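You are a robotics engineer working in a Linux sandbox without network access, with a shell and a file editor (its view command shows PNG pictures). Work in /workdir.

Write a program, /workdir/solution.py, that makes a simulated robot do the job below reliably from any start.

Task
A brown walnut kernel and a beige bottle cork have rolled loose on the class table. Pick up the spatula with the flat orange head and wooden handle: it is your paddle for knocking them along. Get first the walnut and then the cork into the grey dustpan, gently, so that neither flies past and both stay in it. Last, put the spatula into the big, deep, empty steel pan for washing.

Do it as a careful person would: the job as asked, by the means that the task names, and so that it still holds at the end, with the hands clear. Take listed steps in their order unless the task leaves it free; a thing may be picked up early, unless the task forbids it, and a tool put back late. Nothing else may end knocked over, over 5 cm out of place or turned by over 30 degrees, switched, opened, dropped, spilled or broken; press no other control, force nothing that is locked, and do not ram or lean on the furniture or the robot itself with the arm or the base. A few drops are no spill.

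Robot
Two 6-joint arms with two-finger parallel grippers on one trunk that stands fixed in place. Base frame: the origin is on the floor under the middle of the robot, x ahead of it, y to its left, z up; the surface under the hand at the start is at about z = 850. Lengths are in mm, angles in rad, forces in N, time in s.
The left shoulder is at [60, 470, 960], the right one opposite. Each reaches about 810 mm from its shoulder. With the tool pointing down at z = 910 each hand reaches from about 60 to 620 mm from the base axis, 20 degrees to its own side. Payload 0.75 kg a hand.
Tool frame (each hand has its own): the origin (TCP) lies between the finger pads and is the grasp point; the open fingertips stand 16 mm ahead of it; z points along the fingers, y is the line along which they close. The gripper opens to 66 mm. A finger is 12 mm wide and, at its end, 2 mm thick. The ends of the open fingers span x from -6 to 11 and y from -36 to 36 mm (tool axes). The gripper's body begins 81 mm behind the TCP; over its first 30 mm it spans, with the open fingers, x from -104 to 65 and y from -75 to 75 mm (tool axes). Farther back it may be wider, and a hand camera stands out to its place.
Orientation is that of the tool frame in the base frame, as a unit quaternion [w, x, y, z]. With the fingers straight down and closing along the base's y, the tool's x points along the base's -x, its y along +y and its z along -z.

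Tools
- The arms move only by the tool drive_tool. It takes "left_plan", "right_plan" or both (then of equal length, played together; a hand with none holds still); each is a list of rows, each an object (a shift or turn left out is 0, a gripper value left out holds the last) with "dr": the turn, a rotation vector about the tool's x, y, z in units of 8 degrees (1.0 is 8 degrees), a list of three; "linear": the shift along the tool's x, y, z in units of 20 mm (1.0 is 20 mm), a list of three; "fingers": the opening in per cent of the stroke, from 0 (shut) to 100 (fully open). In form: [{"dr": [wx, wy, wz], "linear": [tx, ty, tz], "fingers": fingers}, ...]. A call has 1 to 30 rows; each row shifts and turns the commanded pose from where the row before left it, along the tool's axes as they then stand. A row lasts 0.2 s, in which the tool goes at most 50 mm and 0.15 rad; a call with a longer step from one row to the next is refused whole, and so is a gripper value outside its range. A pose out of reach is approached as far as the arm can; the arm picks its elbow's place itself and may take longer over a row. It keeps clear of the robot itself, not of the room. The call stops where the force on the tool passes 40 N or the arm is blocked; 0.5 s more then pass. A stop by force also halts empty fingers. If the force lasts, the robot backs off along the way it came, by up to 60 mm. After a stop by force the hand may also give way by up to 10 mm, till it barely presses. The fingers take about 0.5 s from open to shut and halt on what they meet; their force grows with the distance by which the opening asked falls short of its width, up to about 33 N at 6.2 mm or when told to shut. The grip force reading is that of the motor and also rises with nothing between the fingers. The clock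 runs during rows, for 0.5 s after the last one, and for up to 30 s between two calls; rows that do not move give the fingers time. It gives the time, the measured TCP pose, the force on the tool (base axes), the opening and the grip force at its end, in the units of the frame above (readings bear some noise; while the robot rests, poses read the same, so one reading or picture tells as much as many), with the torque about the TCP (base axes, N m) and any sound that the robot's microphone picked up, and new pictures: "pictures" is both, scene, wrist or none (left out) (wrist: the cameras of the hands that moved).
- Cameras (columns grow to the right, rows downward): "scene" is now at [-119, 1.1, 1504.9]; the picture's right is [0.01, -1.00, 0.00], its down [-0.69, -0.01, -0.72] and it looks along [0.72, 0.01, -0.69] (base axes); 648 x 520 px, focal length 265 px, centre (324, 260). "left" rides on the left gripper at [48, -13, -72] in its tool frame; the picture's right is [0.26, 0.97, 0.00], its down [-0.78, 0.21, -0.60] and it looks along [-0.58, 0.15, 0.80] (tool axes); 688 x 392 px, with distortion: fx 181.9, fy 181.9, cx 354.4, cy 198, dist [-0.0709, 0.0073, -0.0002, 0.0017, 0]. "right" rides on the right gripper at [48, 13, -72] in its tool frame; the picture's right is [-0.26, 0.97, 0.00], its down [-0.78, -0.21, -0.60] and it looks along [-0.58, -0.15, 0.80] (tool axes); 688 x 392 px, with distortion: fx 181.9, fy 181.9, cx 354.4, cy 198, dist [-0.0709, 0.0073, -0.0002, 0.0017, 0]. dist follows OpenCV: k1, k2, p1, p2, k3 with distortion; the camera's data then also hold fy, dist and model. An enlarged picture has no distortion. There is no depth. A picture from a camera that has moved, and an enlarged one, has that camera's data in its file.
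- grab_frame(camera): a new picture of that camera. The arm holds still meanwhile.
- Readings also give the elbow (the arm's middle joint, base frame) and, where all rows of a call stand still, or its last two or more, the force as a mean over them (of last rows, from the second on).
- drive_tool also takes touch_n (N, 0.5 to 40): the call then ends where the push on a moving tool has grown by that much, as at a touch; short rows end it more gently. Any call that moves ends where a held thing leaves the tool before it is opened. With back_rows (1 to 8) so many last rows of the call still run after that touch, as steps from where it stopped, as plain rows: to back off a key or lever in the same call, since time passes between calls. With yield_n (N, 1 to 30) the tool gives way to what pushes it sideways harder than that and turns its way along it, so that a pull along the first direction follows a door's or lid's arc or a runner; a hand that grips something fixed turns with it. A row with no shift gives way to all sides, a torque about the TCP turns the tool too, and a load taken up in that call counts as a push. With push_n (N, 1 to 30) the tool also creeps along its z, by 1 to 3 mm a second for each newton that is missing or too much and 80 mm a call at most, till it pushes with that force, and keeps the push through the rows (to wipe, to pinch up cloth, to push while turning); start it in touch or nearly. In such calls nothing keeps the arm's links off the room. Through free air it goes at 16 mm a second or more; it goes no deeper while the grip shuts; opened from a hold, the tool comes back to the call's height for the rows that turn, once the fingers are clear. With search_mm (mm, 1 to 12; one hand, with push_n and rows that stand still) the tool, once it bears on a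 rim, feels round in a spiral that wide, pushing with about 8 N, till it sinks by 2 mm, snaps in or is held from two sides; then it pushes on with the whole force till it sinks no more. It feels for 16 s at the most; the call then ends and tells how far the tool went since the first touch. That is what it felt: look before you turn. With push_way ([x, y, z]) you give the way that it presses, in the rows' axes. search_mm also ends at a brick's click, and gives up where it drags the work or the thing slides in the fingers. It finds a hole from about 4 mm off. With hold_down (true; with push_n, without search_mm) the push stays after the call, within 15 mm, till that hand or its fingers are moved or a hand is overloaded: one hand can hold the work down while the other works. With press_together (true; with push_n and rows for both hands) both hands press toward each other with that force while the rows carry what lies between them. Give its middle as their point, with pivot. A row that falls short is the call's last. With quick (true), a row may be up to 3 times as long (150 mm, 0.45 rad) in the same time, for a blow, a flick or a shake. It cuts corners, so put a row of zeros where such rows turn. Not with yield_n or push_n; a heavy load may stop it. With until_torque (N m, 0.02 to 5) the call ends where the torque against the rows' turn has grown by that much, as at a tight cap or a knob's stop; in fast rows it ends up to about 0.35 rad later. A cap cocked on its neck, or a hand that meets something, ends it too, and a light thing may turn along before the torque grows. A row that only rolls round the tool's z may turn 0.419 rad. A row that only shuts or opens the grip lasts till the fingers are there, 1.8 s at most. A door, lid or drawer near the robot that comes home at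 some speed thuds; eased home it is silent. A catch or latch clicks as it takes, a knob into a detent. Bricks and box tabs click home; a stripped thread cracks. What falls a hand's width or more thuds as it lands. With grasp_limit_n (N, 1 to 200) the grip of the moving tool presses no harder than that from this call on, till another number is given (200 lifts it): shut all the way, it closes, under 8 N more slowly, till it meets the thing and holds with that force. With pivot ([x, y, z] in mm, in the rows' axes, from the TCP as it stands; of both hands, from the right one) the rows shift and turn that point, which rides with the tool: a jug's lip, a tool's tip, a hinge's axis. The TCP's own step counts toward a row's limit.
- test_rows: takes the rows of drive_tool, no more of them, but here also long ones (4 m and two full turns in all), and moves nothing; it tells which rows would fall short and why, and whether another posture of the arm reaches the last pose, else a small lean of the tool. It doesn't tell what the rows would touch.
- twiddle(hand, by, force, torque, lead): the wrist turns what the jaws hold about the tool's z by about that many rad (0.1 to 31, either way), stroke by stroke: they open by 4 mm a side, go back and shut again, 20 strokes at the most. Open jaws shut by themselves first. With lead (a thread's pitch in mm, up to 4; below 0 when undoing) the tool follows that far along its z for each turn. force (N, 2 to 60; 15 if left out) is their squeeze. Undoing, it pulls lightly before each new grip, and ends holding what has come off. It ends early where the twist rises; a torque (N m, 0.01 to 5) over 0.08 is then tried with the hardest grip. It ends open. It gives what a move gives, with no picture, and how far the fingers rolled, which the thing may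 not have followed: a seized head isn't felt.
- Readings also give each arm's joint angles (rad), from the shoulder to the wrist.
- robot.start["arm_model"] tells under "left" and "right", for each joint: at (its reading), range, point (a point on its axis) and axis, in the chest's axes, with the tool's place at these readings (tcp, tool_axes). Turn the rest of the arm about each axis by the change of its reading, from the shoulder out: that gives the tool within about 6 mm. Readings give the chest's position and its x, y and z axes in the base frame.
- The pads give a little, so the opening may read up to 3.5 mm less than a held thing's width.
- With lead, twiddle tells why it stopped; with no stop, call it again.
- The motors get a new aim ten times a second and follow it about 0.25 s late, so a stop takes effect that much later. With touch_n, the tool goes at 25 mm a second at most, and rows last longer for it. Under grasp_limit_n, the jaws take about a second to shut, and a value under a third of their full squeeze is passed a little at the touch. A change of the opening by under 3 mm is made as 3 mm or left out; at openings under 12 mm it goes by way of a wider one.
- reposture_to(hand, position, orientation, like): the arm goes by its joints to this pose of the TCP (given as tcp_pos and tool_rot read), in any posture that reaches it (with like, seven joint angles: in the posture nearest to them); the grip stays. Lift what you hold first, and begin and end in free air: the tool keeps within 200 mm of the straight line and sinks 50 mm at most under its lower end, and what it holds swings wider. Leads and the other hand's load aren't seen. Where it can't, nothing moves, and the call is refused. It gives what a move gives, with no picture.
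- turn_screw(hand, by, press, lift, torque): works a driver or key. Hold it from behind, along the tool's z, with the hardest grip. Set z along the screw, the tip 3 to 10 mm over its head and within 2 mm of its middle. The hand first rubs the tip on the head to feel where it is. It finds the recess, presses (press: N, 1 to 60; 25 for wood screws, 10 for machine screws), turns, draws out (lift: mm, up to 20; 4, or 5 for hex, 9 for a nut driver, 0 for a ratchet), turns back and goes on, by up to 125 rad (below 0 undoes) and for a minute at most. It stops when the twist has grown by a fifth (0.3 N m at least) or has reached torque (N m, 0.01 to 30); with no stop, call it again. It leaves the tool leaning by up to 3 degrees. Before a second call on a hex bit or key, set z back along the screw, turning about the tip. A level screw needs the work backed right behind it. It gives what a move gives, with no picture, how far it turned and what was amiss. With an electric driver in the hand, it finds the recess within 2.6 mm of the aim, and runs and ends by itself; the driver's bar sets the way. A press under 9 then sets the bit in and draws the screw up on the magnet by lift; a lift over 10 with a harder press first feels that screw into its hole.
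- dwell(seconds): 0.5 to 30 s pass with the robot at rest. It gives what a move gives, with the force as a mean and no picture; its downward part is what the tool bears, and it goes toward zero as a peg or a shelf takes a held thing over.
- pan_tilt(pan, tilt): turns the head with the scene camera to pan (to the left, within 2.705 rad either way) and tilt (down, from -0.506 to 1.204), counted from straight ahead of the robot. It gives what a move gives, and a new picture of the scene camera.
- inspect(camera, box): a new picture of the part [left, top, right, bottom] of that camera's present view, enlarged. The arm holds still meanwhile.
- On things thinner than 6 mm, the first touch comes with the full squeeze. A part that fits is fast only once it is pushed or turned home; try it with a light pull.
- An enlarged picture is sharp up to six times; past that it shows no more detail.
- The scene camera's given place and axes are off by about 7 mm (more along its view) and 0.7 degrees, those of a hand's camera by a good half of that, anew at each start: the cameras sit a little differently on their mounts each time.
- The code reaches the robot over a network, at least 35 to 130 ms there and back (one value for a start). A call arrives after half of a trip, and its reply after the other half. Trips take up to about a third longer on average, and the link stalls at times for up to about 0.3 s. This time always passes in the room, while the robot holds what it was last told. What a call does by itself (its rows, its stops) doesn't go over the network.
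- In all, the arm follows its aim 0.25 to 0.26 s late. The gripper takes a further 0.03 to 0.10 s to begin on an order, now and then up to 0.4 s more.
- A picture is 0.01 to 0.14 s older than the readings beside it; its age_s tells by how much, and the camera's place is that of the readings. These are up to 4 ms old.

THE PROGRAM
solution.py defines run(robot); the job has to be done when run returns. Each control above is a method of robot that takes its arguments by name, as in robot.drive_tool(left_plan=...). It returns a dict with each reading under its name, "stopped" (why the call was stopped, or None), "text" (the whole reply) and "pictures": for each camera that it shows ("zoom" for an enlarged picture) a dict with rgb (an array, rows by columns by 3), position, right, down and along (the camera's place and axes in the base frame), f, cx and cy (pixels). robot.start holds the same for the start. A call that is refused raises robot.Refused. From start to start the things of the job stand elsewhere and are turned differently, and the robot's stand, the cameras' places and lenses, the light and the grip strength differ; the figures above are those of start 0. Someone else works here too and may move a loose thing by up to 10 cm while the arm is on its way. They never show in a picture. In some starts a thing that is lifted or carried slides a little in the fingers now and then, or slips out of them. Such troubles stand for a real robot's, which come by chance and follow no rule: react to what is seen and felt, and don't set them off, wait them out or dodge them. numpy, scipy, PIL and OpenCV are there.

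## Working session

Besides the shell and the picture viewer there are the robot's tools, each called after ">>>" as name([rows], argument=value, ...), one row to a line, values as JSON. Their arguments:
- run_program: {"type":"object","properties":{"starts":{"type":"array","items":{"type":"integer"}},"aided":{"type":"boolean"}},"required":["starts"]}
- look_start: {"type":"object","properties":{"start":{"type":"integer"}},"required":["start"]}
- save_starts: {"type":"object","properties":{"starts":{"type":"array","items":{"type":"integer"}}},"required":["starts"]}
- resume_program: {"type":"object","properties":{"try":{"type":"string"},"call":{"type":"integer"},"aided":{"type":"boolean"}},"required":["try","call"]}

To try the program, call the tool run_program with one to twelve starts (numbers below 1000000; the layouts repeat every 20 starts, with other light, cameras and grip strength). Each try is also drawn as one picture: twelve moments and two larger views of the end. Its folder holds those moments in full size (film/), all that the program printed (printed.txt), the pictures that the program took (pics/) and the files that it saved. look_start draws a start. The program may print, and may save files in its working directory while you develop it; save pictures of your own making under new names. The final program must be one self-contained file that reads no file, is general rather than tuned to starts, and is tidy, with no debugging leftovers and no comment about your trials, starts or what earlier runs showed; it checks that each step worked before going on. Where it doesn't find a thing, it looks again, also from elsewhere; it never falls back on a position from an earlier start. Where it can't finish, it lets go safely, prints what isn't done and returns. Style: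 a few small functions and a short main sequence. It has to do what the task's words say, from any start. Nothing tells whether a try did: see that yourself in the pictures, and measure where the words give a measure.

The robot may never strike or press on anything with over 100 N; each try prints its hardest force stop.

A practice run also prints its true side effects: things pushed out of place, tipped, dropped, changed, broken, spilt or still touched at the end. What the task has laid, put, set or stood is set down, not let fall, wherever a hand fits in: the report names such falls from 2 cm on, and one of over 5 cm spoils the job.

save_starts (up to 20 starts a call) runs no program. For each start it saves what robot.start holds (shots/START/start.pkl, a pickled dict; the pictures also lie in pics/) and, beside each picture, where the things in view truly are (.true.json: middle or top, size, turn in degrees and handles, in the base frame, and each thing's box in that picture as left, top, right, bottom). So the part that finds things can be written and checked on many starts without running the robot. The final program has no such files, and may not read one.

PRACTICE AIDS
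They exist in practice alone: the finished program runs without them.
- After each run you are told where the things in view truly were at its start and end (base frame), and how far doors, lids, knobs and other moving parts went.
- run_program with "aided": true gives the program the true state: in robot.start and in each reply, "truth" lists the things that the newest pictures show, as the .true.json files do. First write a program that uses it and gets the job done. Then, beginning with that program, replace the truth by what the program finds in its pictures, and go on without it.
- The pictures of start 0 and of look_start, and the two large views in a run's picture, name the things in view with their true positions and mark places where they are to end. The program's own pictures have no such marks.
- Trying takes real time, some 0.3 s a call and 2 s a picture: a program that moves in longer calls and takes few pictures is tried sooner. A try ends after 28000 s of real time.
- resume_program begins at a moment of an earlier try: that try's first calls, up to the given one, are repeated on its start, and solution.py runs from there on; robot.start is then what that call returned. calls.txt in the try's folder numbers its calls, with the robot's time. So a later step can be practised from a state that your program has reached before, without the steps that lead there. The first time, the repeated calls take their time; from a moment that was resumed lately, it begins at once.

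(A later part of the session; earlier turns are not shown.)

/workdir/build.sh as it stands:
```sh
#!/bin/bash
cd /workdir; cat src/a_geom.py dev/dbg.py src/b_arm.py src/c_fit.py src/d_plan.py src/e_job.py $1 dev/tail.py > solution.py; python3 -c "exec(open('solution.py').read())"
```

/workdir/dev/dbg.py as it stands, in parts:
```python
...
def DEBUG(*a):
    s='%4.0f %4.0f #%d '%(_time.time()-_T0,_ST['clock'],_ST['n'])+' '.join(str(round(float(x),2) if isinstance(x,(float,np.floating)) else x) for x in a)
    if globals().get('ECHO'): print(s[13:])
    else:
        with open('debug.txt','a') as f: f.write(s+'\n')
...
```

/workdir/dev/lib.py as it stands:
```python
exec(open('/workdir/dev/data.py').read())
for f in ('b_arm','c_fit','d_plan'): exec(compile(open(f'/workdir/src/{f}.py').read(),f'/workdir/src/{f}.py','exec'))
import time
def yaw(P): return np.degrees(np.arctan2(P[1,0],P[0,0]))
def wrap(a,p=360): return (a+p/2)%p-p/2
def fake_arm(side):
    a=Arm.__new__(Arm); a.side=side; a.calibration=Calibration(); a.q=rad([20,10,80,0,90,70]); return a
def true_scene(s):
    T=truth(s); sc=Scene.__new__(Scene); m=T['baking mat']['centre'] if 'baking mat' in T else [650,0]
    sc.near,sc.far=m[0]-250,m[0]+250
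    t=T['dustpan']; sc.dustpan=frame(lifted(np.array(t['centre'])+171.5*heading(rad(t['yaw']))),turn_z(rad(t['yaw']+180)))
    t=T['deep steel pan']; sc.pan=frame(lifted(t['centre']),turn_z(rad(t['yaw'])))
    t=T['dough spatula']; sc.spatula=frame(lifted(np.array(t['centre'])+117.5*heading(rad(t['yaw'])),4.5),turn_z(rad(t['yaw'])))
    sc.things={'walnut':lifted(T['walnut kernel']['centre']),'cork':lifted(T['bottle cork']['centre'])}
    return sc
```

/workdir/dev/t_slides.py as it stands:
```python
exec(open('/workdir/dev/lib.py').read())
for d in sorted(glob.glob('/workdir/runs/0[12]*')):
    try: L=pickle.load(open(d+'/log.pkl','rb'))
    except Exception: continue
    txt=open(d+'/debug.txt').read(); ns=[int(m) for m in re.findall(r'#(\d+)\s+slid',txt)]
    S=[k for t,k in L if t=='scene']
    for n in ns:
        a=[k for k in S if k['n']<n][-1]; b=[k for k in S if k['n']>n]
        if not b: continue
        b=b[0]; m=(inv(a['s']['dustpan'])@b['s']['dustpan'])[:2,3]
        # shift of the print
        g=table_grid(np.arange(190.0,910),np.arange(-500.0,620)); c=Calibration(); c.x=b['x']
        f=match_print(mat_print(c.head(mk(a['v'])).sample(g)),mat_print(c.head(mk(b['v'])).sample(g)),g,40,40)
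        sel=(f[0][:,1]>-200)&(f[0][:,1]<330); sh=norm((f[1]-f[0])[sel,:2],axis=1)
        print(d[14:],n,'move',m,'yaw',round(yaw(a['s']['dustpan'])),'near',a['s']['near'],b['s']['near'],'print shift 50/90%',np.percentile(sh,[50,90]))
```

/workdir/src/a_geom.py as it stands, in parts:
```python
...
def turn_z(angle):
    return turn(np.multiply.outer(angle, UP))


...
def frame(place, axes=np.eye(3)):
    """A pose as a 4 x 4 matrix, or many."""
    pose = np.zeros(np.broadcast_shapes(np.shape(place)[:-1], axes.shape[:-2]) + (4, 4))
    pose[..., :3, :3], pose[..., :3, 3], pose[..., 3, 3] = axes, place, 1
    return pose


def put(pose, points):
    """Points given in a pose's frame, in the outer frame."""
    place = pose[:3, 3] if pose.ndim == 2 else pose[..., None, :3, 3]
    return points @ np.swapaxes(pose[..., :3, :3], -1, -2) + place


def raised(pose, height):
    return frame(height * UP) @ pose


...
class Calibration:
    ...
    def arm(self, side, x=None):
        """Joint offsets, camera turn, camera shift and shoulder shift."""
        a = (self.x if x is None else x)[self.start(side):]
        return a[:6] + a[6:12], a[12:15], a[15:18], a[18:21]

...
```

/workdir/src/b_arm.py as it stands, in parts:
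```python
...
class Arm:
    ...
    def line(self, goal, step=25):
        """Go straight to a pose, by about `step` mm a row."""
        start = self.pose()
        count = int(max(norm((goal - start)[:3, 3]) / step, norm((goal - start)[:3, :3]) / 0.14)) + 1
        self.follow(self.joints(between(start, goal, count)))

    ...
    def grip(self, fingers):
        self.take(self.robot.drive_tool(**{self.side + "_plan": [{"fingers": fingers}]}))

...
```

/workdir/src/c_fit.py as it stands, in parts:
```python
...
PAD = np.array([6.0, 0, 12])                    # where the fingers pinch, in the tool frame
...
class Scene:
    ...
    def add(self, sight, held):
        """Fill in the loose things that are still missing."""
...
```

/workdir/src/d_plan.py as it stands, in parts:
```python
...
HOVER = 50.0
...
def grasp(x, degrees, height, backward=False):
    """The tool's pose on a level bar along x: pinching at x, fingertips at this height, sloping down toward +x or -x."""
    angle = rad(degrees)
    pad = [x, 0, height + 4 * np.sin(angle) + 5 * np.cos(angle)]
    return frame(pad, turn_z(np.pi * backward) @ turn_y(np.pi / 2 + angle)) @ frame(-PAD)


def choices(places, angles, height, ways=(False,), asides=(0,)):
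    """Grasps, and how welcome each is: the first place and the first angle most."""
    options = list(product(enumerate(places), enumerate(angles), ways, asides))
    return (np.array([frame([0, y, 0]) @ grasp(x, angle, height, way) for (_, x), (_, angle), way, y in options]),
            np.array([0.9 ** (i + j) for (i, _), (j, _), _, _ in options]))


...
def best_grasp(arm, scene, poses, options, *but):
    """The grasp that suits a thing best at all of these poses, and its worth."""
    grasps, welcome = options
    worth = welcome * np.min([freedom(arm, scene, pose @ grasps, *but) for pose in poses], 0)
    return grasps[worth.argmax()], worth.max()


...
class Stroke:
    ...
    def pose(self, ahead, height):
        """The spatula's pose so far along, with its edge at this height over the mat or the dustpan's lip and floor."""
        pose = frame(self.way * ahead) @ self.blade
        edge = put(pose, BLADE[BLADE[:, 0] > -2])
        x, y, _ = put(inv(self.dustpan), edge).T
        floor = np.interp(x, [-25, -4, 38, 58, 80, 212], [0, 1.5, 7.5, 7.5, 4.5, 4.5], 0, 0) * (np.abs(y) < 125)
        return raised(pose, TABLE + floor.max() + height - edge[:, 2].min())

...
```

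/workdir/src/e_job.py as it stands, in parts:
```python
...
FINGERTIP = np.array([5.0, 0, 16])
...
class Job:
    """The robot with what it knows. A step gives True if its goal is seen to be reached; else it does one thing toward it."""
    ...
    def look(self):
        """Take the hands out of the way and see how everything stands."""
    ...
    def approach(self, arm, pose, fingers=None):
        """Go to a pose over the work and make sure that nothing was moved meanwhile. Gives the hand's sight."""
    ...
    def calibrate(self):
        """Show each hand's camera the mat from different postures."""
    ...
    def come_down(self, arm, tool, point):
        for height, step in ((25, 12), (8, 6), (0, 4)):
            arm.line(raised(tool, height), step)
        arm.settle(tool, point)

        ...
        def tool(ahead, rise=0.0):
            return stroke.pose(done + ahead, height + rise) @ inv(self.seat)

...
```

```bash
cd /workdir; sed -i "s#runs/0\[12\]\*#runs/'+sys.argv[1]+'#" dev/t_slides.py && python3 dev/t_slides.py '025*'; for s in 327 325; do grep -E "sliding|handle|slid|STOP|stopped|TROUBLE|SCENE" runs/025_start$s/debug.txt | sed -E 's/.*(handle|slid|sliding) .*D \((.*)\)/\1[\2]/; s/.*SCENE dp [^(]*(\([^)]*\)).*/\nS\1/' | tr '\n' ' ' | sed 's/ S(/\nS(/g; s/sliding//g'; echo; done; grep -A12 STOP runs/025_start325/debug.txt | head -14 | cut -c1-200;  grep -B3 -A3 STOP runs/024_start302/debug.txt | cut -c1-220
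```

```text
025_start175 39 move [101.5  -2.5] yaw -6 near 350.0 352.0 print shift 50/90% [1.  2.4]
025_start175 41 move [101.5  -2.5] yaw -6 near 350.0 352.0 print shift 50/90% [1.  2.4]
025_start175 43 move [101.5  -2.5] yaw -6 near 350.0 352.0 print shift 50/90% [1.  2.4]
025_start175 45 move [101.5  -2.5] yaw -6 near 350.0 352.0 print shift 50/90% [1.  2.4]
025_start175 47 move [101.5  -2.5] yaw -6 near 350.0 352.0 print shift 50/90% [1.  2.4]
025_start175 48 move [101.5  -2.5] yaw -6 near 350.0 352.0 print shift 50/90% [1.  2.4]
025_start175 67 move [-101.1    3. ] yaw -5 near 352.0 352.0 print shift 50/90% [0.3 1.8]
025_start175 69 move [-101.1    3. ] yaw -5 near 352.0 352.0 print shift 50/90% [0.3 1.8]
025_start175 71 move [-101.1    3. ] yaw -5 near 352.0 352.0 print shift 50/90% [0.3 1.8]
025_start175 73 move [-101.1    3. ] yaw -5 near 352.0 352.0 print shift 50/90% [0.3 1.8]
025_start175 75 move [-101.1    3. ] yaw -5 near 352.0 352.0 print shift 50/90% [0.3 1.8]
025_start175 76 move [-101.1    3. ] yaw -5 near 352.0 352.0 print shift 50/90% [0.3 1.8]
025_start175 90 move [ 81.4 -29.6] yaw -6 near 352.0 352.0 print shift 50/90% [0.9 2.9]
025_start175 92 move [ 81.4 -29.6] yaw -6 near 352.0 352.0 print shift 50/90% [0.9 2.9]
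025_start175 94 move [ 81.4 -29.6] yaw -6 near 352.0 352.0 print shift 50/90% [0.9 2.9]
025_start175 96 move [ 81.4 -29.6] yaw -6 near 352.0 352.0 print shift 50/90% [0.9 2.9]
025_start175 97 move [ 81.4 -29.6] yaw -6 near 352.0 352.0 print shift 50/90% [0.9 2.9]
025_start175 111 move [-75.9  38. ] yaw 0 near 352.0 352.0 print shift 50/90% [0.8 1.5]
025_start175 113 move [-75.9  38. ] yaw 0 near 352.0 352.0 print shift 50/90% [0.8 1.5]
025_start175 115 move [-75.9  38. ] yaw 0 near 352.0 352.0 print shift 50/90% [0.8 1.5]
025_start175 117 move [-75.9  38. ] yaw 0 near 352.0 352.0 print shift 50/90% [0.8 1.5]
025_start175 118 move [-75.9  38. ] yaw 0 near 352.0 352.0 print shift 50/90% [0.8 1.5]
025_start175 135 move [127.7  31.6] yaw -6 near 352.0 352.0 print shift 50/90% [0.1 0.7]
025_start175 137 move [127.7  31.6] yaw -6 near 352.0 352.0 print shift 50/90% [0.1 0.7]
025_start175 139 move [127.7  31.6] yaw -6 near 352.0 352.0 print shift 50/90% [0.1 0.7]
025_start175 141 move [127.7  31.6] yaw -6 near 352.0 352.0 print shift 50/90% [0.1 0.7]
025_start175 143 move [127.7  31.6] yaw -6 near 352.0 352.0 print shift 50/90% [0.1 0.7]
025_start175 145 move [127.7  31.6] yaw -6 near 352.0 352.0 print shift 50/90% [0.1 0.7]
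025_start175 146 move [127.7  31.6] yaw -6 near 352.0 352.0 print shift 50/90% [0.1 0.7]
025_start175 160 move [-122.7  -48.7] yaw -12 near 352.0 352.0 print shift 50/90% [0.3 2.7]
025_start175 162 move [-122.7  -48.7] yaw -12 near 352.0 352.0 print shift 50/90% [0.3 2.7]
025_start175 164 move [-122.7  -48.7] yaw -12 near 352.0 352.0 print shift 50/90% [0.3 2.7]
025_start175 166 move [-122.7  -48.7] yaw -12 near 352.0 352.0 print shift 50/90% [0.3 2.7]
025_start175 168 move [-122.7  -48.7] yaw -12 near 352.0 352.0 print shift 50/90% [0.3 2.7]
025_start175 170 move [-122.7  -48.7] yaw -12 near 352.0 352.0 print shift 50/90% [0.3 2.7]
025_start175 171 move [-122.7  -48.7] yaw -12 near 352.0 352.0 print shift 50/90% [0.3 2.7]
025_start325 38 move [150.2  -1. ] yaw 178 near 352.0 352.0 print shift 50/90% [0. 1.]
025_start325 40 move [150.2  -1. ] yaw 178 near 352.0 352.0 print shift 50/90% [0. 1.]
025_start325 42 move [150.2  -1. ] yaw 178 near 352.0 352.0 print shift 50/90% [0. 1.]
025_start325 44 move [150.2  -1. ] yaw 178 near 352.0 352.0 print shift 50/90% [0. 1.]
025_start325 46 move [150.2  -1. ] yaw 178 near 352.0 352.0 print shift 50/90% [0. 1.]
025_start325 48 move [150.2  -1. ] yaw 178 near 352.0 352.0 print shift 50/90% [0. 1.]
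025_start325 50 move [150.2  -1. ] yaw 178 near 352.0 352.0 print shift 50/90% [0. 1.]
025_start325 51 move [150.2  -1. ] yaw 178 near 352.0 352.0 print shift 50/90% [0. 1.]
025_start325 65 move [-149.5    2.5] yaw 178 near 352.0 352.0 print shift 50/90% [0.2 1.2]
025_start325 67 move [-149.5    2.5] yaw 178 near 352.0 352.0 print shift 50/90% [0.2 1.2]
025_start325 69 move [-149.5    2.5] yaw 178 near 352.0 352.0 print shift 50/90% [0.2 1.2]
025_start325 71 move [-149.5    2.5] yaw 178 near 352.0 352.0 print shift 50/90% [0.2 1.2]
025_start325 73 move [-149.5    2.5] yaw 178 near 352.0 352.0 print shift 50/90% [0.2 1.2]
025_start325 75 move [-149.5    2.5] yaw 178 near 352.0 352.0 print shift 50/90% [0.2 1.2]
025_start325 77 move [-149.5    2.5] yaw 178 near 352.0 352.0 print shift 50/90% [0.2 1.2]
025_start325 78 move [-149.5    2.5] yaw 178 near 352.0 352.0 print shift 50/90% [0.2 1.2]
025_start325 95 move [120.5 -45.3] yaw 178 near 352.0 352.0 print shift 50/90% [0.3 4.7]
025_start325 97 move [120.5 -45.3] yaw 178 near 352.0 352.0 print shift 50/90% [0.3 4.7]
025_start325 99 move [120.5 -45.3] yaw 178 near 352.0 352.0 print shift 50/90% [0.3 4.7]
025_start325 101 move [120.5 -45.3] yaw 178 near 352.0 352.0 print shift 50/90% [0.3 4.7]
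025_start325 103 move [120.5 -45.3] yaw 178 near 352.0 352.0 print shift 50/90% [0.3 4.7]
025_start325 105 move [120.5 -45.3] yaw 178 near 352.0 352.0 print shift 50/90% [0.3 4.7]
025_start325 106 move [120.5 -45.3] yaw 178 near 352.0 352.0 print shift 50/90% [0.3 4.7]
025_start325 136 move [17. 78.] yaw -173 near 352.0 352.0 print shift 50/90% [0.5 4.8]
025_start325 138 move [17. 78.] yaw -173 near 352.0 352.0 print shift 50/90% [0.5 4.8]
025_start325 140 move [17. 78.] yaw -173 near 352.0 352.0 print shift 50/90% [0.5 4.8]
025_start325 142 move [17. 78.] yaw -173 near 352.0 352.0 print shift 50/90% [0.5 4.8]
025_start325 143 move [17. 78.] yaw -173 near 352.0 352.0 print shift 50/90% [0.5 4.8]
025_start325 158 move [-121.   -46.6] yaw 172 near 352.0 370.0 print shift 50/90% [27.9 40.2]
025_start325 160 move [-121.   -46.6] yaw 172 near 352.0 370.0 print shift 50/90% [27.9 40.2]
025_start325 162 move [-121.   -46.6] yaw 172 near 352.0 370.0 print shift 50/90% [27.9 40.2]
025_start325 164 move [-121.   -46.6] yaw 172 near 352.0 370.0 print shift 50/90% [27.9 40.2]
025_start325 166 move [-121.   -46.6] yaw 172 near 352.0 370.0 print shift 50/90% [27.9 40.2]
025_start325 168 move [-121.   -46.6] yaw 172 near 352.0 370.0 print shift 50/90% [27.9 40.2]
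025_start325 169 move [-121.   -46.6] yaw 172 near 352.0 370.0 print shift 50/90% [27.9 40.2]
025_start327 34 move [150.1  -1.2] yaw -8 near 298.0 302.0 print shift 50/90% [2.2 8. ]
025_start327 36 move [150.1  -1.2] yaw -8 near 298.0 302.0 print shift 50/90% [2.2 8. ]
025_start327 38 move [150.1  -1.2] yaw -8 near 298.0 302.0 print shift 50/90% [2.2 8. ]
025_start327 40 move [150.1  -1.2] yaw -8 near 298.0 302.0 print shift 50/90% [2.2 8. ]
025_start327 42 move [150.1  -1.2] yaw -8 near 298.0 302.0 print shift 50/90% [2.2 8. ]
025_start327 44 move [150.1  -1.2] yaw -8 near 298.0 302.0 print shift 50/90% [2.2 8. ]
025_start327 45 move [150.1  -1.2] yaw -8 near 298.0 302.0 print shift 50/90% [2.2 8. ]
025_start327 59 move [-149.1   -5.4] yaw -8 near 302.0 302.0 print shift 50/90% [0.1 0.5]
025_start327 61 move [-149.1   -5.4] yaw -8 near 302.0 302.0 print shift 50/90% [0.1 0.5]
025_start327 63 move [-149.1   -5.4] yaw -8 near 302.0 302.0 print shift 50/90% [0.1 0.5]
025_start327 65 move [-149.1   -5.4] yaw -8 near 302.0 302.0 print shift 50/90% [0.1 0.5]
025_start327 67 move [-149.1   -5.4] yaw -8 near 302.0 302.0 print shift 50/90% [0.1 0.5]
025_start327 69 move [-149.1   -5.4] yaw -8 near 302.0 302.0 print shift 50/90% [0.1 0.5]
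025_start327 71 move [-149.1   -5.4] yaw -8 near 302.0 302.0 print shift 50/90% [0.1 0.5]
025_start327 72 move [-149.1   -5.4] yaw -8 near 302.0 302.0 print shift 50/90% [0.1 0.5]
025_start327 88 move [119.  -40.4] yaw -7 near 302.0 302.0 print shift 50/90% [0.7 2. ]
025_start327 90 move [119.  -40.4] yaw -7 near 302.0 302.0 print shift 50/90% [0.7 2. ]
025_start327 92 move [119.  -40.4] yaw -7 near 302.0 302.0 print shift 50/90% [0.7 2. ]
025_start327 94 move [119.  -40.4] yaw -7 near 302.0 302.0 print shift 50/90% [0.7 2. ]
025_start327 96 move [119.  -40.4] yaw -7 near 302.0 302.0 print shift 50/90% [0.7 2. ]
025_start327 98 move [119.  -40.4] yaw -7 near 302.0 302.0 print shift 50/90% [0.7 2. ]
025_start327 99 move [119.  -40.4] yaw -7 near 302.0 302.0 print shift 50/90% [0.7 2. ]
025_start327 113 move [-112.4   57.2] yaw 0 near 302.0 260.0 print shift 50/90% [31.5 35. ]
025_start327 115 move [-112.4   57.2] yaw 0 near 302.0 260.0 print shift 50/90% [31.5 35. ]
025_start327 117 move [-112.4   57.2] yaw 0 near 302.0 260.0 print shift 50/90% [31.5 35. ]
025_start327 119 move [-112.4   57.2] yaw 0 near 302.0 260.0 print shift 50/90% [31.5 35. ]
025_start327 121 move [-112.4   57.2] yaw 0 near 302.0 260.0 print shift 50/90% [31.5 35. ]
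025_start327 123 move [-112.4   57.2] yaw 0 near 302.0 260.0 print shift 50/90% [31.5 35. ]
025_start327 124 move [-112.4   57.2] yaw 0 near 302.0 260.0 print shift 50/90% [31.5 35. ]
025_start327 141 move [126.8  33.7] yaw -8 near 260.0 266.0 print shift 50/90% [1.3 2.9]
025_start327 143 move [126.8  33.7] yaw -8 near 260.0 266.0 print shift 50/90% [1.3 2.9]
025_start327 145 move [126.8  33.7] yaw -8 near 260.0 266.0 print shift 50/90% [1.3 2.9]
025_start327 147 move [126.8  33.7] yaw -8 near 260.0 266.0 print shift 50/90% [1.3 2.9]
025_start327 149 move [126.8  33.7] yaw -8 near 260.0 266.0 print shift 50/90% [1.3 2.9]
025_start327 151 move [126.8  33.7] yaw -8 near 260.0 266.0 print shift 50/90% [1.3 2.9]
025_start327 152 move [126.8  33.7] yaw -8 near 260.0 266.0 print shift 50/90% [1.3 2.9]
025_start327 166 move [-124.4  -48. ] yaw -14 near 266.0 254.0 print shift 50/90% [1.6 5. ]
025_start327 168 move [-124.4  -48. ] yaw -14 near 266.0 254.0 print shift 50/90% [1.6 5. ]
025_start327 170 move [-124.4  -48. ] yaw -14 near 266.0 254.0 print shift 50/90% [1.6 5. ]
025_start327 172 move [-124.4  -48. ] yaw -14 near 266.0 254.0 print shift 50/90% [1.6 5. ]
025_start327 174 move [-124.4  -48. ] yaw -14 near 266.0 254.0 print shift 50/90% [1.6 5. ]
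025_start327 176 move [-124.4  -48. ] yaw -14 near 266.0 254.0 print shift 50/90% [1.6 5. ]
025_start327 177 move [-124.4  -48. ] yaw -14 near 266.0 254.0 print shift 50/90% [1.6 5. ]
025_start333 34 move [151.1   4.3] yaw -172 near 254.0 254.0 print shift 50/90% [0.  0.2]
025_start333 36 move [151.1   4.3] yaw -172 near 254.0 254.0 print shift 50/90% [0.  0.2]
025_start333 38 move [151.1   4.3] yaw -172 near 254.0 254.0 print shift 50/90% [0.  0.2]
025_start333 40 move [151.1   4.3] yaw -172 near 254.0 254.0 print shift 50/90% [0.  0.2]
025_start333 42 move [151.1   4.3] yaw -172 near 254.0 254.0 print shift 50/90% [0.  0.2]
025_start333 44 move [151.1   4.3] yaw -172 near 254.0 254.0 print shift 50/90% [0.  0.2]
025_start333 45 move [151.1   4.3] yaw -172 near 254.0 254.0 print shift 50/90% [0.  0.2]
025_start333 59 move [-150.6   -1.5] yaw -172 near 254.0 258.0 print shift 50/90% [0.4 1.1]
025_start333 61 move [-150.6   -1.5] yaw -172 near 254.0 258.0 print shift 50/90% [0.4 1.1]
025_start333 63 move [-150.6   -1.5] yaw -172 near 254.0 258.0 print shift 50/90% [0.4 1.1]
025_start333 65 move [-150.6   -1.5] yaw -172 near 254.0 258.0 print shift 50/90% [0.4 1.1]
025_start333 67 move [-150.6   -1.5] yaw -172 near 254.0 258.0 print shift 50/90% [0.4 1.1]
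025_start333 69 move [-150.6   -1.5] yaw -172 near 254.0 258.0 print shift 50/90% [0.4 1.1]
025_start333 71 move [-150.6   -1.5] yaw -172 near 254.0 258.0 print shift 50/90% [0.4 1.1]
025_start333 72 move [-150.6   -1.5] yaw -172 near 254.0 258.0 print shift 50/90% [0.4 1.1]
025_start333 87 move [120.3 -40. ] yaw -172 near 258.0 258.0 print shift 50/90% [0.3 2.8]
025_start333 89 move [120.3 -40. ] yaw -172 near 258.0 258.0 print shift 50/90% [0.3 2.8]
025_start333 91 move [120.3 -40. ] yaw -172 near 258.0 258.0 print shift 50/90% [0.3 2.8]
025_start333 93 move [120.3 -40. ] yaw -172 near 258.0 258.0 print shift 50/90% [0.3 2.8]
025_start333 95 move [120.3 -40. ] yaw -172 near 258.0 258.0 print shift 50/90% [0.3 2.8]
025_start333 97 move [120.3 -40. ] yaw -172 near 258.0 258.0 print shift 50/90% [0.3 2.8]
025_start333 98 move [120.3 -40. ] yaw -172 near 258.0 258.0 print shift 50/90% [0.3 2.8]
025_start333 114 move [-113.9   55.7] yaw -164 near 258.0 260.0 print shift 50/90% [4.1 7.1]
025_start333 116 move [-113.9   55.7] yaw -164 near 258.0 260.0 print shift 50/90% [4.1 7.1]
025_start333 118 move [-113.9   55.7] yaw -164 near 258.0 260.0 print shift 50/90% [4.1 7.1]
025_start333 120 move [-113.9   55.7] yaw -164 near 258.0 260.0 print shift 50/90% [4.1 7.1]
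025_start333 122 move [-113.9   55.7] yaw -164 near 258.0 260.0 print shift 50/90% [4.1 7.1]
025_start333 124 move [-113.9   55.7] yaw -164 near 258.0 260.0 print shift 50/90% [4.1 7.1]
025_start333 125 move [-113.9   55.7] yaw -164 near 258.0 260.0 print shift 50/90% [4.1 7.1]
025_start333 143 move [130.5  34.5] yaw -172 near 260.0 260.0 print shift 50/90% [1.8 3.8]
025_start333 145 move [130.5  34.5] yaw -172 near 260.0 260.0 print shift 50/90% [1.8 3.8]
025_start333 147 move [130.5  34.5] yaw -172 near 260.0 260.0 print shift 50/90% [1.8 3.8]
025_start333 149 move [130.5  34.5] yaw -172 near 260.0 260.0 print shift 50/90% [1.8 3.8]
025_start333 151 move [130.5  34.5] yaw -172 near 260.0 260.0 print shift 50/90% [1.8 3.8]
025_start333 153 move [130.5  34.5] yaw -172 near 260.0 260.0 print shift 50/90% [1.8 3.8]
025_start333 154 move [130.5  34.5] yaw -172 near 260.0 260.0 print shift 50/90% [1.8 3.8]
025_start333 170 move [-122.7  -45.6] yaw -178 near 260.0 260.0 print shift 50/90% [1.3 3.4]
025_start333 172 move [-122.7  -45.6] yaw -178 near 260.0 260.0 print shift 50/90% [1.3 3.4]
025_start333 174 move [-122.7  -45.6] yaw -178 near 260.0 260.0 print shift 50/90% [1.3 3.4]
025_start333 176 move [-122.7  -45.6] yaw -178 near 260.0 260.0 print shift 50/90% [1.3 3.4]
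025_start333 178 move [-122.7  -45.6] yaw -178 near 260.0 260.0 print shift 50/90% [1.3 3.4]
025_start333 180 move [-122.7  -45.6] yaw -178 near 260.0 260.0 print shift 50/90% [1.3 3.4]
025_start333 181 move [-122.7  -45.6] yaw -178 near 260.0 260.0 print shift 50/90% [1.3 3.4]

S(453 289 32 y172 t0) 
S(453 289 32 y172 t0) handle[454 288 32 y171 t0] [455 287 33 y172 t0] [483 283 32 y172 t0] [513 279 32 y172 t0] [543 273 32 y172 t0] [573 270 32 y172 t0] [602 267 32 y172 t0] slid[603 267 32 y172 t0] 
S(602 267 32 y171 t0) handle[602 265 32 y171 t0] [607 264 34 y172 t2] [583 267 34 y172 t3] [558 271 35 y172 t3] [533 276 35 y172 t3] [507 278 35 y172 t4] [482 281 34 y172 t3] [457 284 34 y172 t2] slid[453 286 32 y173 t0] 
S(453 286 32 y172 t0) handle[454 286 33 y172 t0] [454 285 33 y172 t0] [475 278 32 y173 t0] [498 270 32 y175 t0] [522 265 32 y176 t0] [545 259 32 y178 t0] [566 251 32 y179 t0] slid[567 251 32 y180 t0] 
S(567 251 32 y180 t0) handle[567 248 34 y180 t2] [572 248 33 y180 t2] [552 254 34 y178 t2] [526 259 35 y178 t3] [501 266 36 y177 t4] [481 278 34 y174 t3] [457 286 34 y172 t2] slid[454 287 32 y172 t0] 
S(454 287 32 y172 t0) handle[454 287 32 y172 t0] [453 287 32 y172 t0] [479 284 32 y171 t0] [504 284 32 y170 t0] [530 283 32 y168 t0] [557 284 32 y167 t0] [581 285 32 y166 t0] slid[582 285 32 y166 t0] 
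S(581 285 32 y166 t0) handle[581 283 32 y165 t0] [584 282 34 y166 t3] [560 282 34 y167 t2] [535 283 33 y169 t1] [510 284 32 y169 t0] [483 285 32 y171 t0] [458 287 32 y172 t0] slid[451 287 32 y172 t0] 
S(452 286 32 y172 t0) 

S(607 274 32 y-1 t0) 
S(607 274 32 y-1 t0) handle[608 274 32 y-1 t0] [607 273 33 y-1 t0] [585 277 32 y0 t0] [558 278 32 y0 t0] [533 276 32 y-1 t0] [507 277 32 y-1 t0] [482 277 33 y-1 t0] [457 278 33 y-1 t0] slid[457 278 33 y-1 t0] 
S(457 278 32 y-1 t0) handle[457 278 32 y-1 t0] [454 278 33 y-1 t0] [478 277 32 y-1 t0] [502 275 33 y-1 t1] [528 275 34 y-1 t2] [552 274 35 y-1 t3] [578 274 34 y-1 t3] [604 273 35 y-1 t3] slid[606 273 33 y-1 t0] 
S(606 274 32 y-1 t0) handle[606 273 32 y-1 t0] [606 274 32 y-1 t0] [583 277 32 y1 t0] [559 282 33 y3 t0] [535 287 32 y4 t0] [511 292 34 y5 t0] [488 297 33 y7 t0] slid[488 297 33 y7 t0] 
S(487 297 32 y7 t0) handle[487 297 32 y7 t0]  549  197 #119 STOP clock: 196.8 stopped in row 2 (left hand): the force on the tool passed its limit at 40 N (the readings are from after the stop); the commanded pose is now the measured one  555  200 #122 TROUBLE the left arm was stopped 
S(484 298 32 y8 t0) handle[486 298 33 y8 t0] [486 298 34 y8 t1] [482 288 33 y4 t0] [478 275 33 y-1 t0] [478 263 35 y-6 t1] slid[478 261 35 y-6 t1] 
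S(477 261 32 y-7 t0) handle[477 261 32 y-6 t0] [473 262 32 y-6 t0] [496 263 32 y-5 t0] [522 265 32 y-4 t0] [548 268 32 y-3 t0] [576 270 32 y-2 t0] [602 272 32 y-1 t0] slid[605 274 34 y-1 t1] 
S(601 272 32 y0 t0) 
 549  197 #119 STOP clock: 196.8
left_tcp_pos: [381.9, 287.8, 902.8]
left_tool_rot: [-0.018, -0.083, 0.996, 0.007]
left_contact_force: [-7.0, 3.6, -4.3]
left_wrist_torque: [-0.17, -0.5, -0.02]
left_finger_gap: 21.8
left_grip_force: 22.9
left_joint angles: [0.511, 0.183, 0.0, 1.88, 0.009, 1.119, 0.67]
left_elbow: [159.0, 415.1, 1244.1]
right_tcp_pos: [465.4, -572.0, 1146.3]
right_tool_rot: [-0.008, 0.708, 0.707, -0.003]
right_contact_force: [-0.3, 0.1, -0.1]
right_wrist_torque: [0.02, -0.02, 0.0]
1657  513 #328 fit [0.97, 0.34, 0.0]
1657  513 #328 take 1.0 0.0 [ 0. -0.  0.] 0.07
1673  520 #334 gripped 15.0 24.4 [0.9 0.2 1.2]
1680  522 #335 STOP clock: 521.8
left_tcp_pos: [456.7, 570.5, 1161.3]
left_tool_rot: [0.007, -0.706, 0.708, -0.006]
left_contact_force: [-13.1, -2.6, -14.0]
--
1755  551 #351 travel right [ 12.  32.  38.   2. 108. -59.] 0.3
1783  562 #354 sight right 37 37 0.7
1786  562 #355 bared [0.0, 0.0, 0.0, 0.0]
1831  576 #366 STOP clock: 575.7
left_tcp_pos: [457.2, 570.1, 1162.0]
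left_tool_rot: [0.007, -0.706, 0.708, -0.005]
left_contact_force: [-1.0, -1.1, 1.3]
```

```bash
cd /workdir && grep -A22 "STOP" runs/024_start302/debug.txt | grep -E "STOP|stopped" | cut -c1-200; sed -i 's/findall(r.#(\\d+)\\s+slid.,txt)/findall(r"#(\\d+)\\s+slid ",txt)/' dev/t_slides.py; grep -n findall dev/t_slides.py; cat > dev/e11.py <<'E'

def run(robot):
    job=Job(robot); job.calibration.known.add('right'); job.look(); job.calibrate(); job.look(); arm=job.left
    def tell(tag):
        robot.grab_frame(camera='left'); t=_TRUTH['dustpan']
        DEBUG('EXP',tag,'gap',arm.gap,'F',arm.reply['left_grip_force'],'z',t['centre'][2]-883,'tilt',t['tilt'],'foot',t['foot_top_z'][0]-851,'hz',t['handles'][0][2]-900)
    wall=lambda y:(np.array([frame([212,y,0],turn_z(s*np.pi/2))@grasp(0,90,18) for s in(1,-1)]),np.ones(2))
    for name,opt in (('h255',choices([245,255],[90,75,60],38,(False,True))),('h45',choices([255,280],[45,30],38,(False,True))),('wall',wall(40))):
        d=job.scene.dustpan; tool,w=best_grasp(arm,job.scene,[d],opt,'grip','walls')
        DEBUG('EXP',name,w,put(tool,PAD),tool[:3,2]*10)
        if w==0: continue
        try:
            job.approach(arm,raised(d@tool,HOVER),fingers=80 if name!='wall' else 45); job.meddled=True
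            job.come_down(arm,d@tool,FINGERTIP); arm.grip(0); tell('grip')
            arm.line(raised(d@tool,20),5); tell('up')
            arm.line(raised(d@frame([40,0,0])@tool,20),5); arm.line(raised(d@tool,20),5); tell('moved')
            arm.line(d@tool,4); tell('down')
        except Trouble as t: DEBUG('EXP TROUBLE',t,arm.reply['stopped'])
        arm.grip(80 if name!='wall' else 45); arm.line(raised(arm.pose(),HOVER),12); job.look()
E
./build.sh dev/e11.py
```

```text
1680  522 #335 STOP clock: 521.8
stopped in row 5 (right hand): the held thing left the tool; the commanded pose is now the measured one
1681  523 #336 TROUBLE the right arm was stopped
1831  576 #366 STOP clock: 575.7
stopped in row 1 (right hand): the force on the tool passed its limit at 40 N (the readings are from after the stop); the commanded pose is now the measured one
5:    txt=open(d+'/debug.txt').read(); ns=[int(m) for m in re.findall(r"#(\d+)\s+slid ",txt)]
```

>>> run_program(starts=[327,302,325,319], aided=true)

```text
start 327: the program ran to its end; ended at 141 s after 83 calls; force stops 0; side effects: none; picture: runs/026_start327/film.png
truly, at the start (base frame, mm): dough spatula middle [329.0, -95.0, 856.0], turned -53.0 degrees; walnut kernel middle [453.0, 108.0, 856.0], turned 132.0 degrees; dustpan middle [453.0, 289.0, 883.0], turned 172.0 degrees; bottle cork middle [606.0, 75.0, 865.0], turned 85.0 degrees; deep steel pan middle [588.0, -302.0, 901.0], turned 124.0 degrees; baking mat middle [550.0, 53.0, 851.0], its own corners [[300.0, 398.0, 851.0], [300.0, -292.0, 851.0], [800.0, -292.0, 851.0], [800.0, 398.0, 851.0]], 100% lying open
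truly, at the end (base frame, mm): dough spatula middle [328.0, -96.0, 856.0], turned -52.0 degrees; dustpan middle [457.0, 284.0, 888.0], turned 172.0 degrees; bottle cork middle [606.0, 75.0, 865.0], turned 85.0 degrees; deep steel pan middle [588.0, -302.0, 901.0], turned 124.0 degrees; lidded tub lid middle [570.0, -700.0, 916.0], turned -180.0 degrees; lidded tub middle [570.0, -700.0, 884.0], turned -180.0 degrees; baking mat middle [554.0, -655.0, 851.0], its own corners [[304.0, -317.0, 851.0], [305.0, -995.0, 851.0], [805.0, -995.0, 851.0], [803.0, -315.0, 851.0]], 100% lying open; lidded tub lid middle [580.0, 780.0, 916.0], turned -177.0 degrees; lidded tub middle [580.0, 780.0, 884.0], turned -177.0 degrees; baking mat middle [565.0, 813.0, 851.0], its own corners [[319.0, 1170.0, 851.0], [312.0, 460.0, 851.0], [812.0, 456.0, 851.0], [819.0, 1165.0, 851.0]], 100% lying open

start 302: the program ran to its end; ended at 119 s after 77 calls; force stops 0; side effects: walnut on the floor; picture: runs/026_start302/film.png
truly, at the start (base frame, mm): dough spatula middle [298.0, -167.0, 856.0], turned 93.0 degrees; walnut kernel middle [412.0, 136.0, 855.0], turned -169.0 degrees; dustpan middle [538.0, 290.0, 883.0], turned 180.0 degrees; bottle cork middle [482.0, 121.0, 865.0], turned -91.0 degrees; deep steel pan middle [565.0, -310.0, 901.0], turned -79.0 degrees; baking mat middle [500.0, 53.0, 851.0], its own corners [[250.0, 398.0, 851.0], [250.0, -292.0, 851.0], [749.0, -290.0, 851.0], [750.0, 398.0, 851.0]], 100% lying open
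truly, at the end (base frame, mm): dough spatula middle [299.0, -166.0, 856.0], turned 93.0 degrees; dustpan middle [577.0, 281.0, 883.0], turned -173.0 degrees; bottle cork middle [482.0, 121.0, 865.0], turned -91.0 degrees; deep steel pan middle [565.0, -309.0, 901.0], turned -79.0 degrees; lidded tub lid middle [520.0, -700.0, 916.0], turned -180.0 degrees; lidded tub middle [520.0, -700.0, 884.0], turned -180.0 degrees; baking mat middle [505.0, -655.0, 851.0], its own corners [[255.0, -315.0, 851.0], [255.0, -995.0, 851.0], [755.0, -995.0, 851.0], [755.0, -315.0, 851.0]], 100% lying open; lidded tub lid middle [530.0, 780.0, 916.0], turned -177.0 degrees; lidded tub middle [530.0, 780.0, 884.0], turned -177.0 degrees; baking mat middle [515.0, 813.0, 851.0], its own corners [[269.0, 1170.0, 851.0], [262.0, 460.0, 851.0], [762.0, 456.0, 851.0], [769.0, 1165.0, 851.0]], 100% lying open; baking spit middle [805.0, 707.0, 882.0], turned -90.0 degrees

start 325: the program ran to its end; ended at 135 s after 80 calls; force stops 0; side effects: none; picture: runs/026_start325/film.png
truly, at the start (base frame, mm): dough spatula middle [406.0, -46.0, 856.0], turned 0.0 degrees; walnut kernel middle [417.0, 34.0, 855.0], turned 156.0 degrees; dustpan middle [607.0, 274.0, 883.0], turned -1.0 degrees; bottle cork middle [529.0, 40.0, 865.0], turned 131.0 degrees; deep steel pan middle [648.0, -330.0, 901.0], turned -167.0 degrees; baking mat middle [600.0, 53.0, 851.0], its own corners [[350.0, 398.0, 851.0], [350.0, -292.0, 851.0], [850.0, -292.0, 851.0], [850.0, 398.0, 851.0]], 100% lying open
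truly, at the end (base frame, mm): dough spatula middle [411.0, -42.0, 856.0], turned -1.0 degrees; dustpan middle [615.0, 270.0, 883.0], turned -1.0 degrees; bottle cork middle [529.0, 40.0, 865.0], turned 131.0 degrees; deep steel pan middle [648.0, -330.0, 901.0], turned -167.0 degrees; lidded tub lid middle [620.0, -700.0, 916.0], turned -180.0 degrees; lidded tub middle [620.0, -700.0, 884.0], turned -180.0 degrees; baking mat middle [605.0, -655.0, 851.0], its own corners [[355.0, -315.0, 851.0], [355.0, -995.0, 851.0], [855.0, -995.0, 851.0], [854.0, -315.0, 851.0]], 100% lying open; lidded tub lid middle [630.0, 780.0, 916.0], turned -177.0 degrees; lidded tub middle [630.0, 780.0, 884.0], turned -177.0 degrees; baking mat middle [615.0, 813.0, 851.0], its own corners [[368.0, 1170.0, 851.0], [362.0, 460.0, 851.0], [862.0, 456.0, 851.0], [868.0, 1166.0, 851.0]], 100% lying open

start 319: the program ran to its end; ended at 70 s after 36 calls; force stops 0; side effects: none; picture: runs/026_start319/film.png
truly, at the start (base frame, mm): dough spatula middle [441.0, -127.0, 856.0], turned -175.0 degrees; walnut kernel middle [459.0, 10.0, 855.0], turned -174.0 degrees; dustpan middle [637.0, 190.0, 883.0], turned 180.0 degrees; bottle cork middle [550.0, -20.0, 865.0], turned -180.0 degrees; deep steel pan middle [600.0, -350.0, 901.0], turned -90.0 degrees; baking mat middle [600.0, -47.0, 851.0], its own corners [[350.0, 298.0, 851.0], [350.0, -392.0, 851.0], [850.0, -392.0, 851.0], [850.0, 298.0, 851.0]], 100% lying open
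truly, at the end (base frame, mm): dough spatula middle [441.0, -127.0, 856.0], turned -175.0 degrees; walnut kernel middle [459.0, 9.0, 855.0], turned -171.0 degrees; dustpan middle [636.0, 192.0, 883.0], turned -179.0 degrees; bottle cork middle [550.0, -20.0, 865.0], turned -180.0 degrees; deep steel pan middle [600.0, -350.0, 901.0], turned -90.0 degrees; lidded tub lid middle [630.0, 680.0, 916.0], turned -177.0 degrees; lidded tub middle [630.0, 680.0, 884.0], turned -177.0 degrees; lidded tub lid middle [620.0, -800.0, 916.0], turned -180.0 degrees; baking mat middle [615.0, 713.0, 851.0], its own corners [[368.0, 1070.0, 851.0], [362.0, 360.0, 851.0], [862.0, 356.0, 851.0], [868.0, 1066.0, 851.0]], 100% lying open; baking mat middle [605.0, -755.0, 851.0], its own corners [[355.0, -415.0, 851.0], [355.0, -1095.0, 851.0], [855.0, -1095.0, 851.0], [855.0, -415.0, 851.0]], 100% lying open; lidded tub middle [620.0, -800.0, 884.0], turned -180.0 degrees
```

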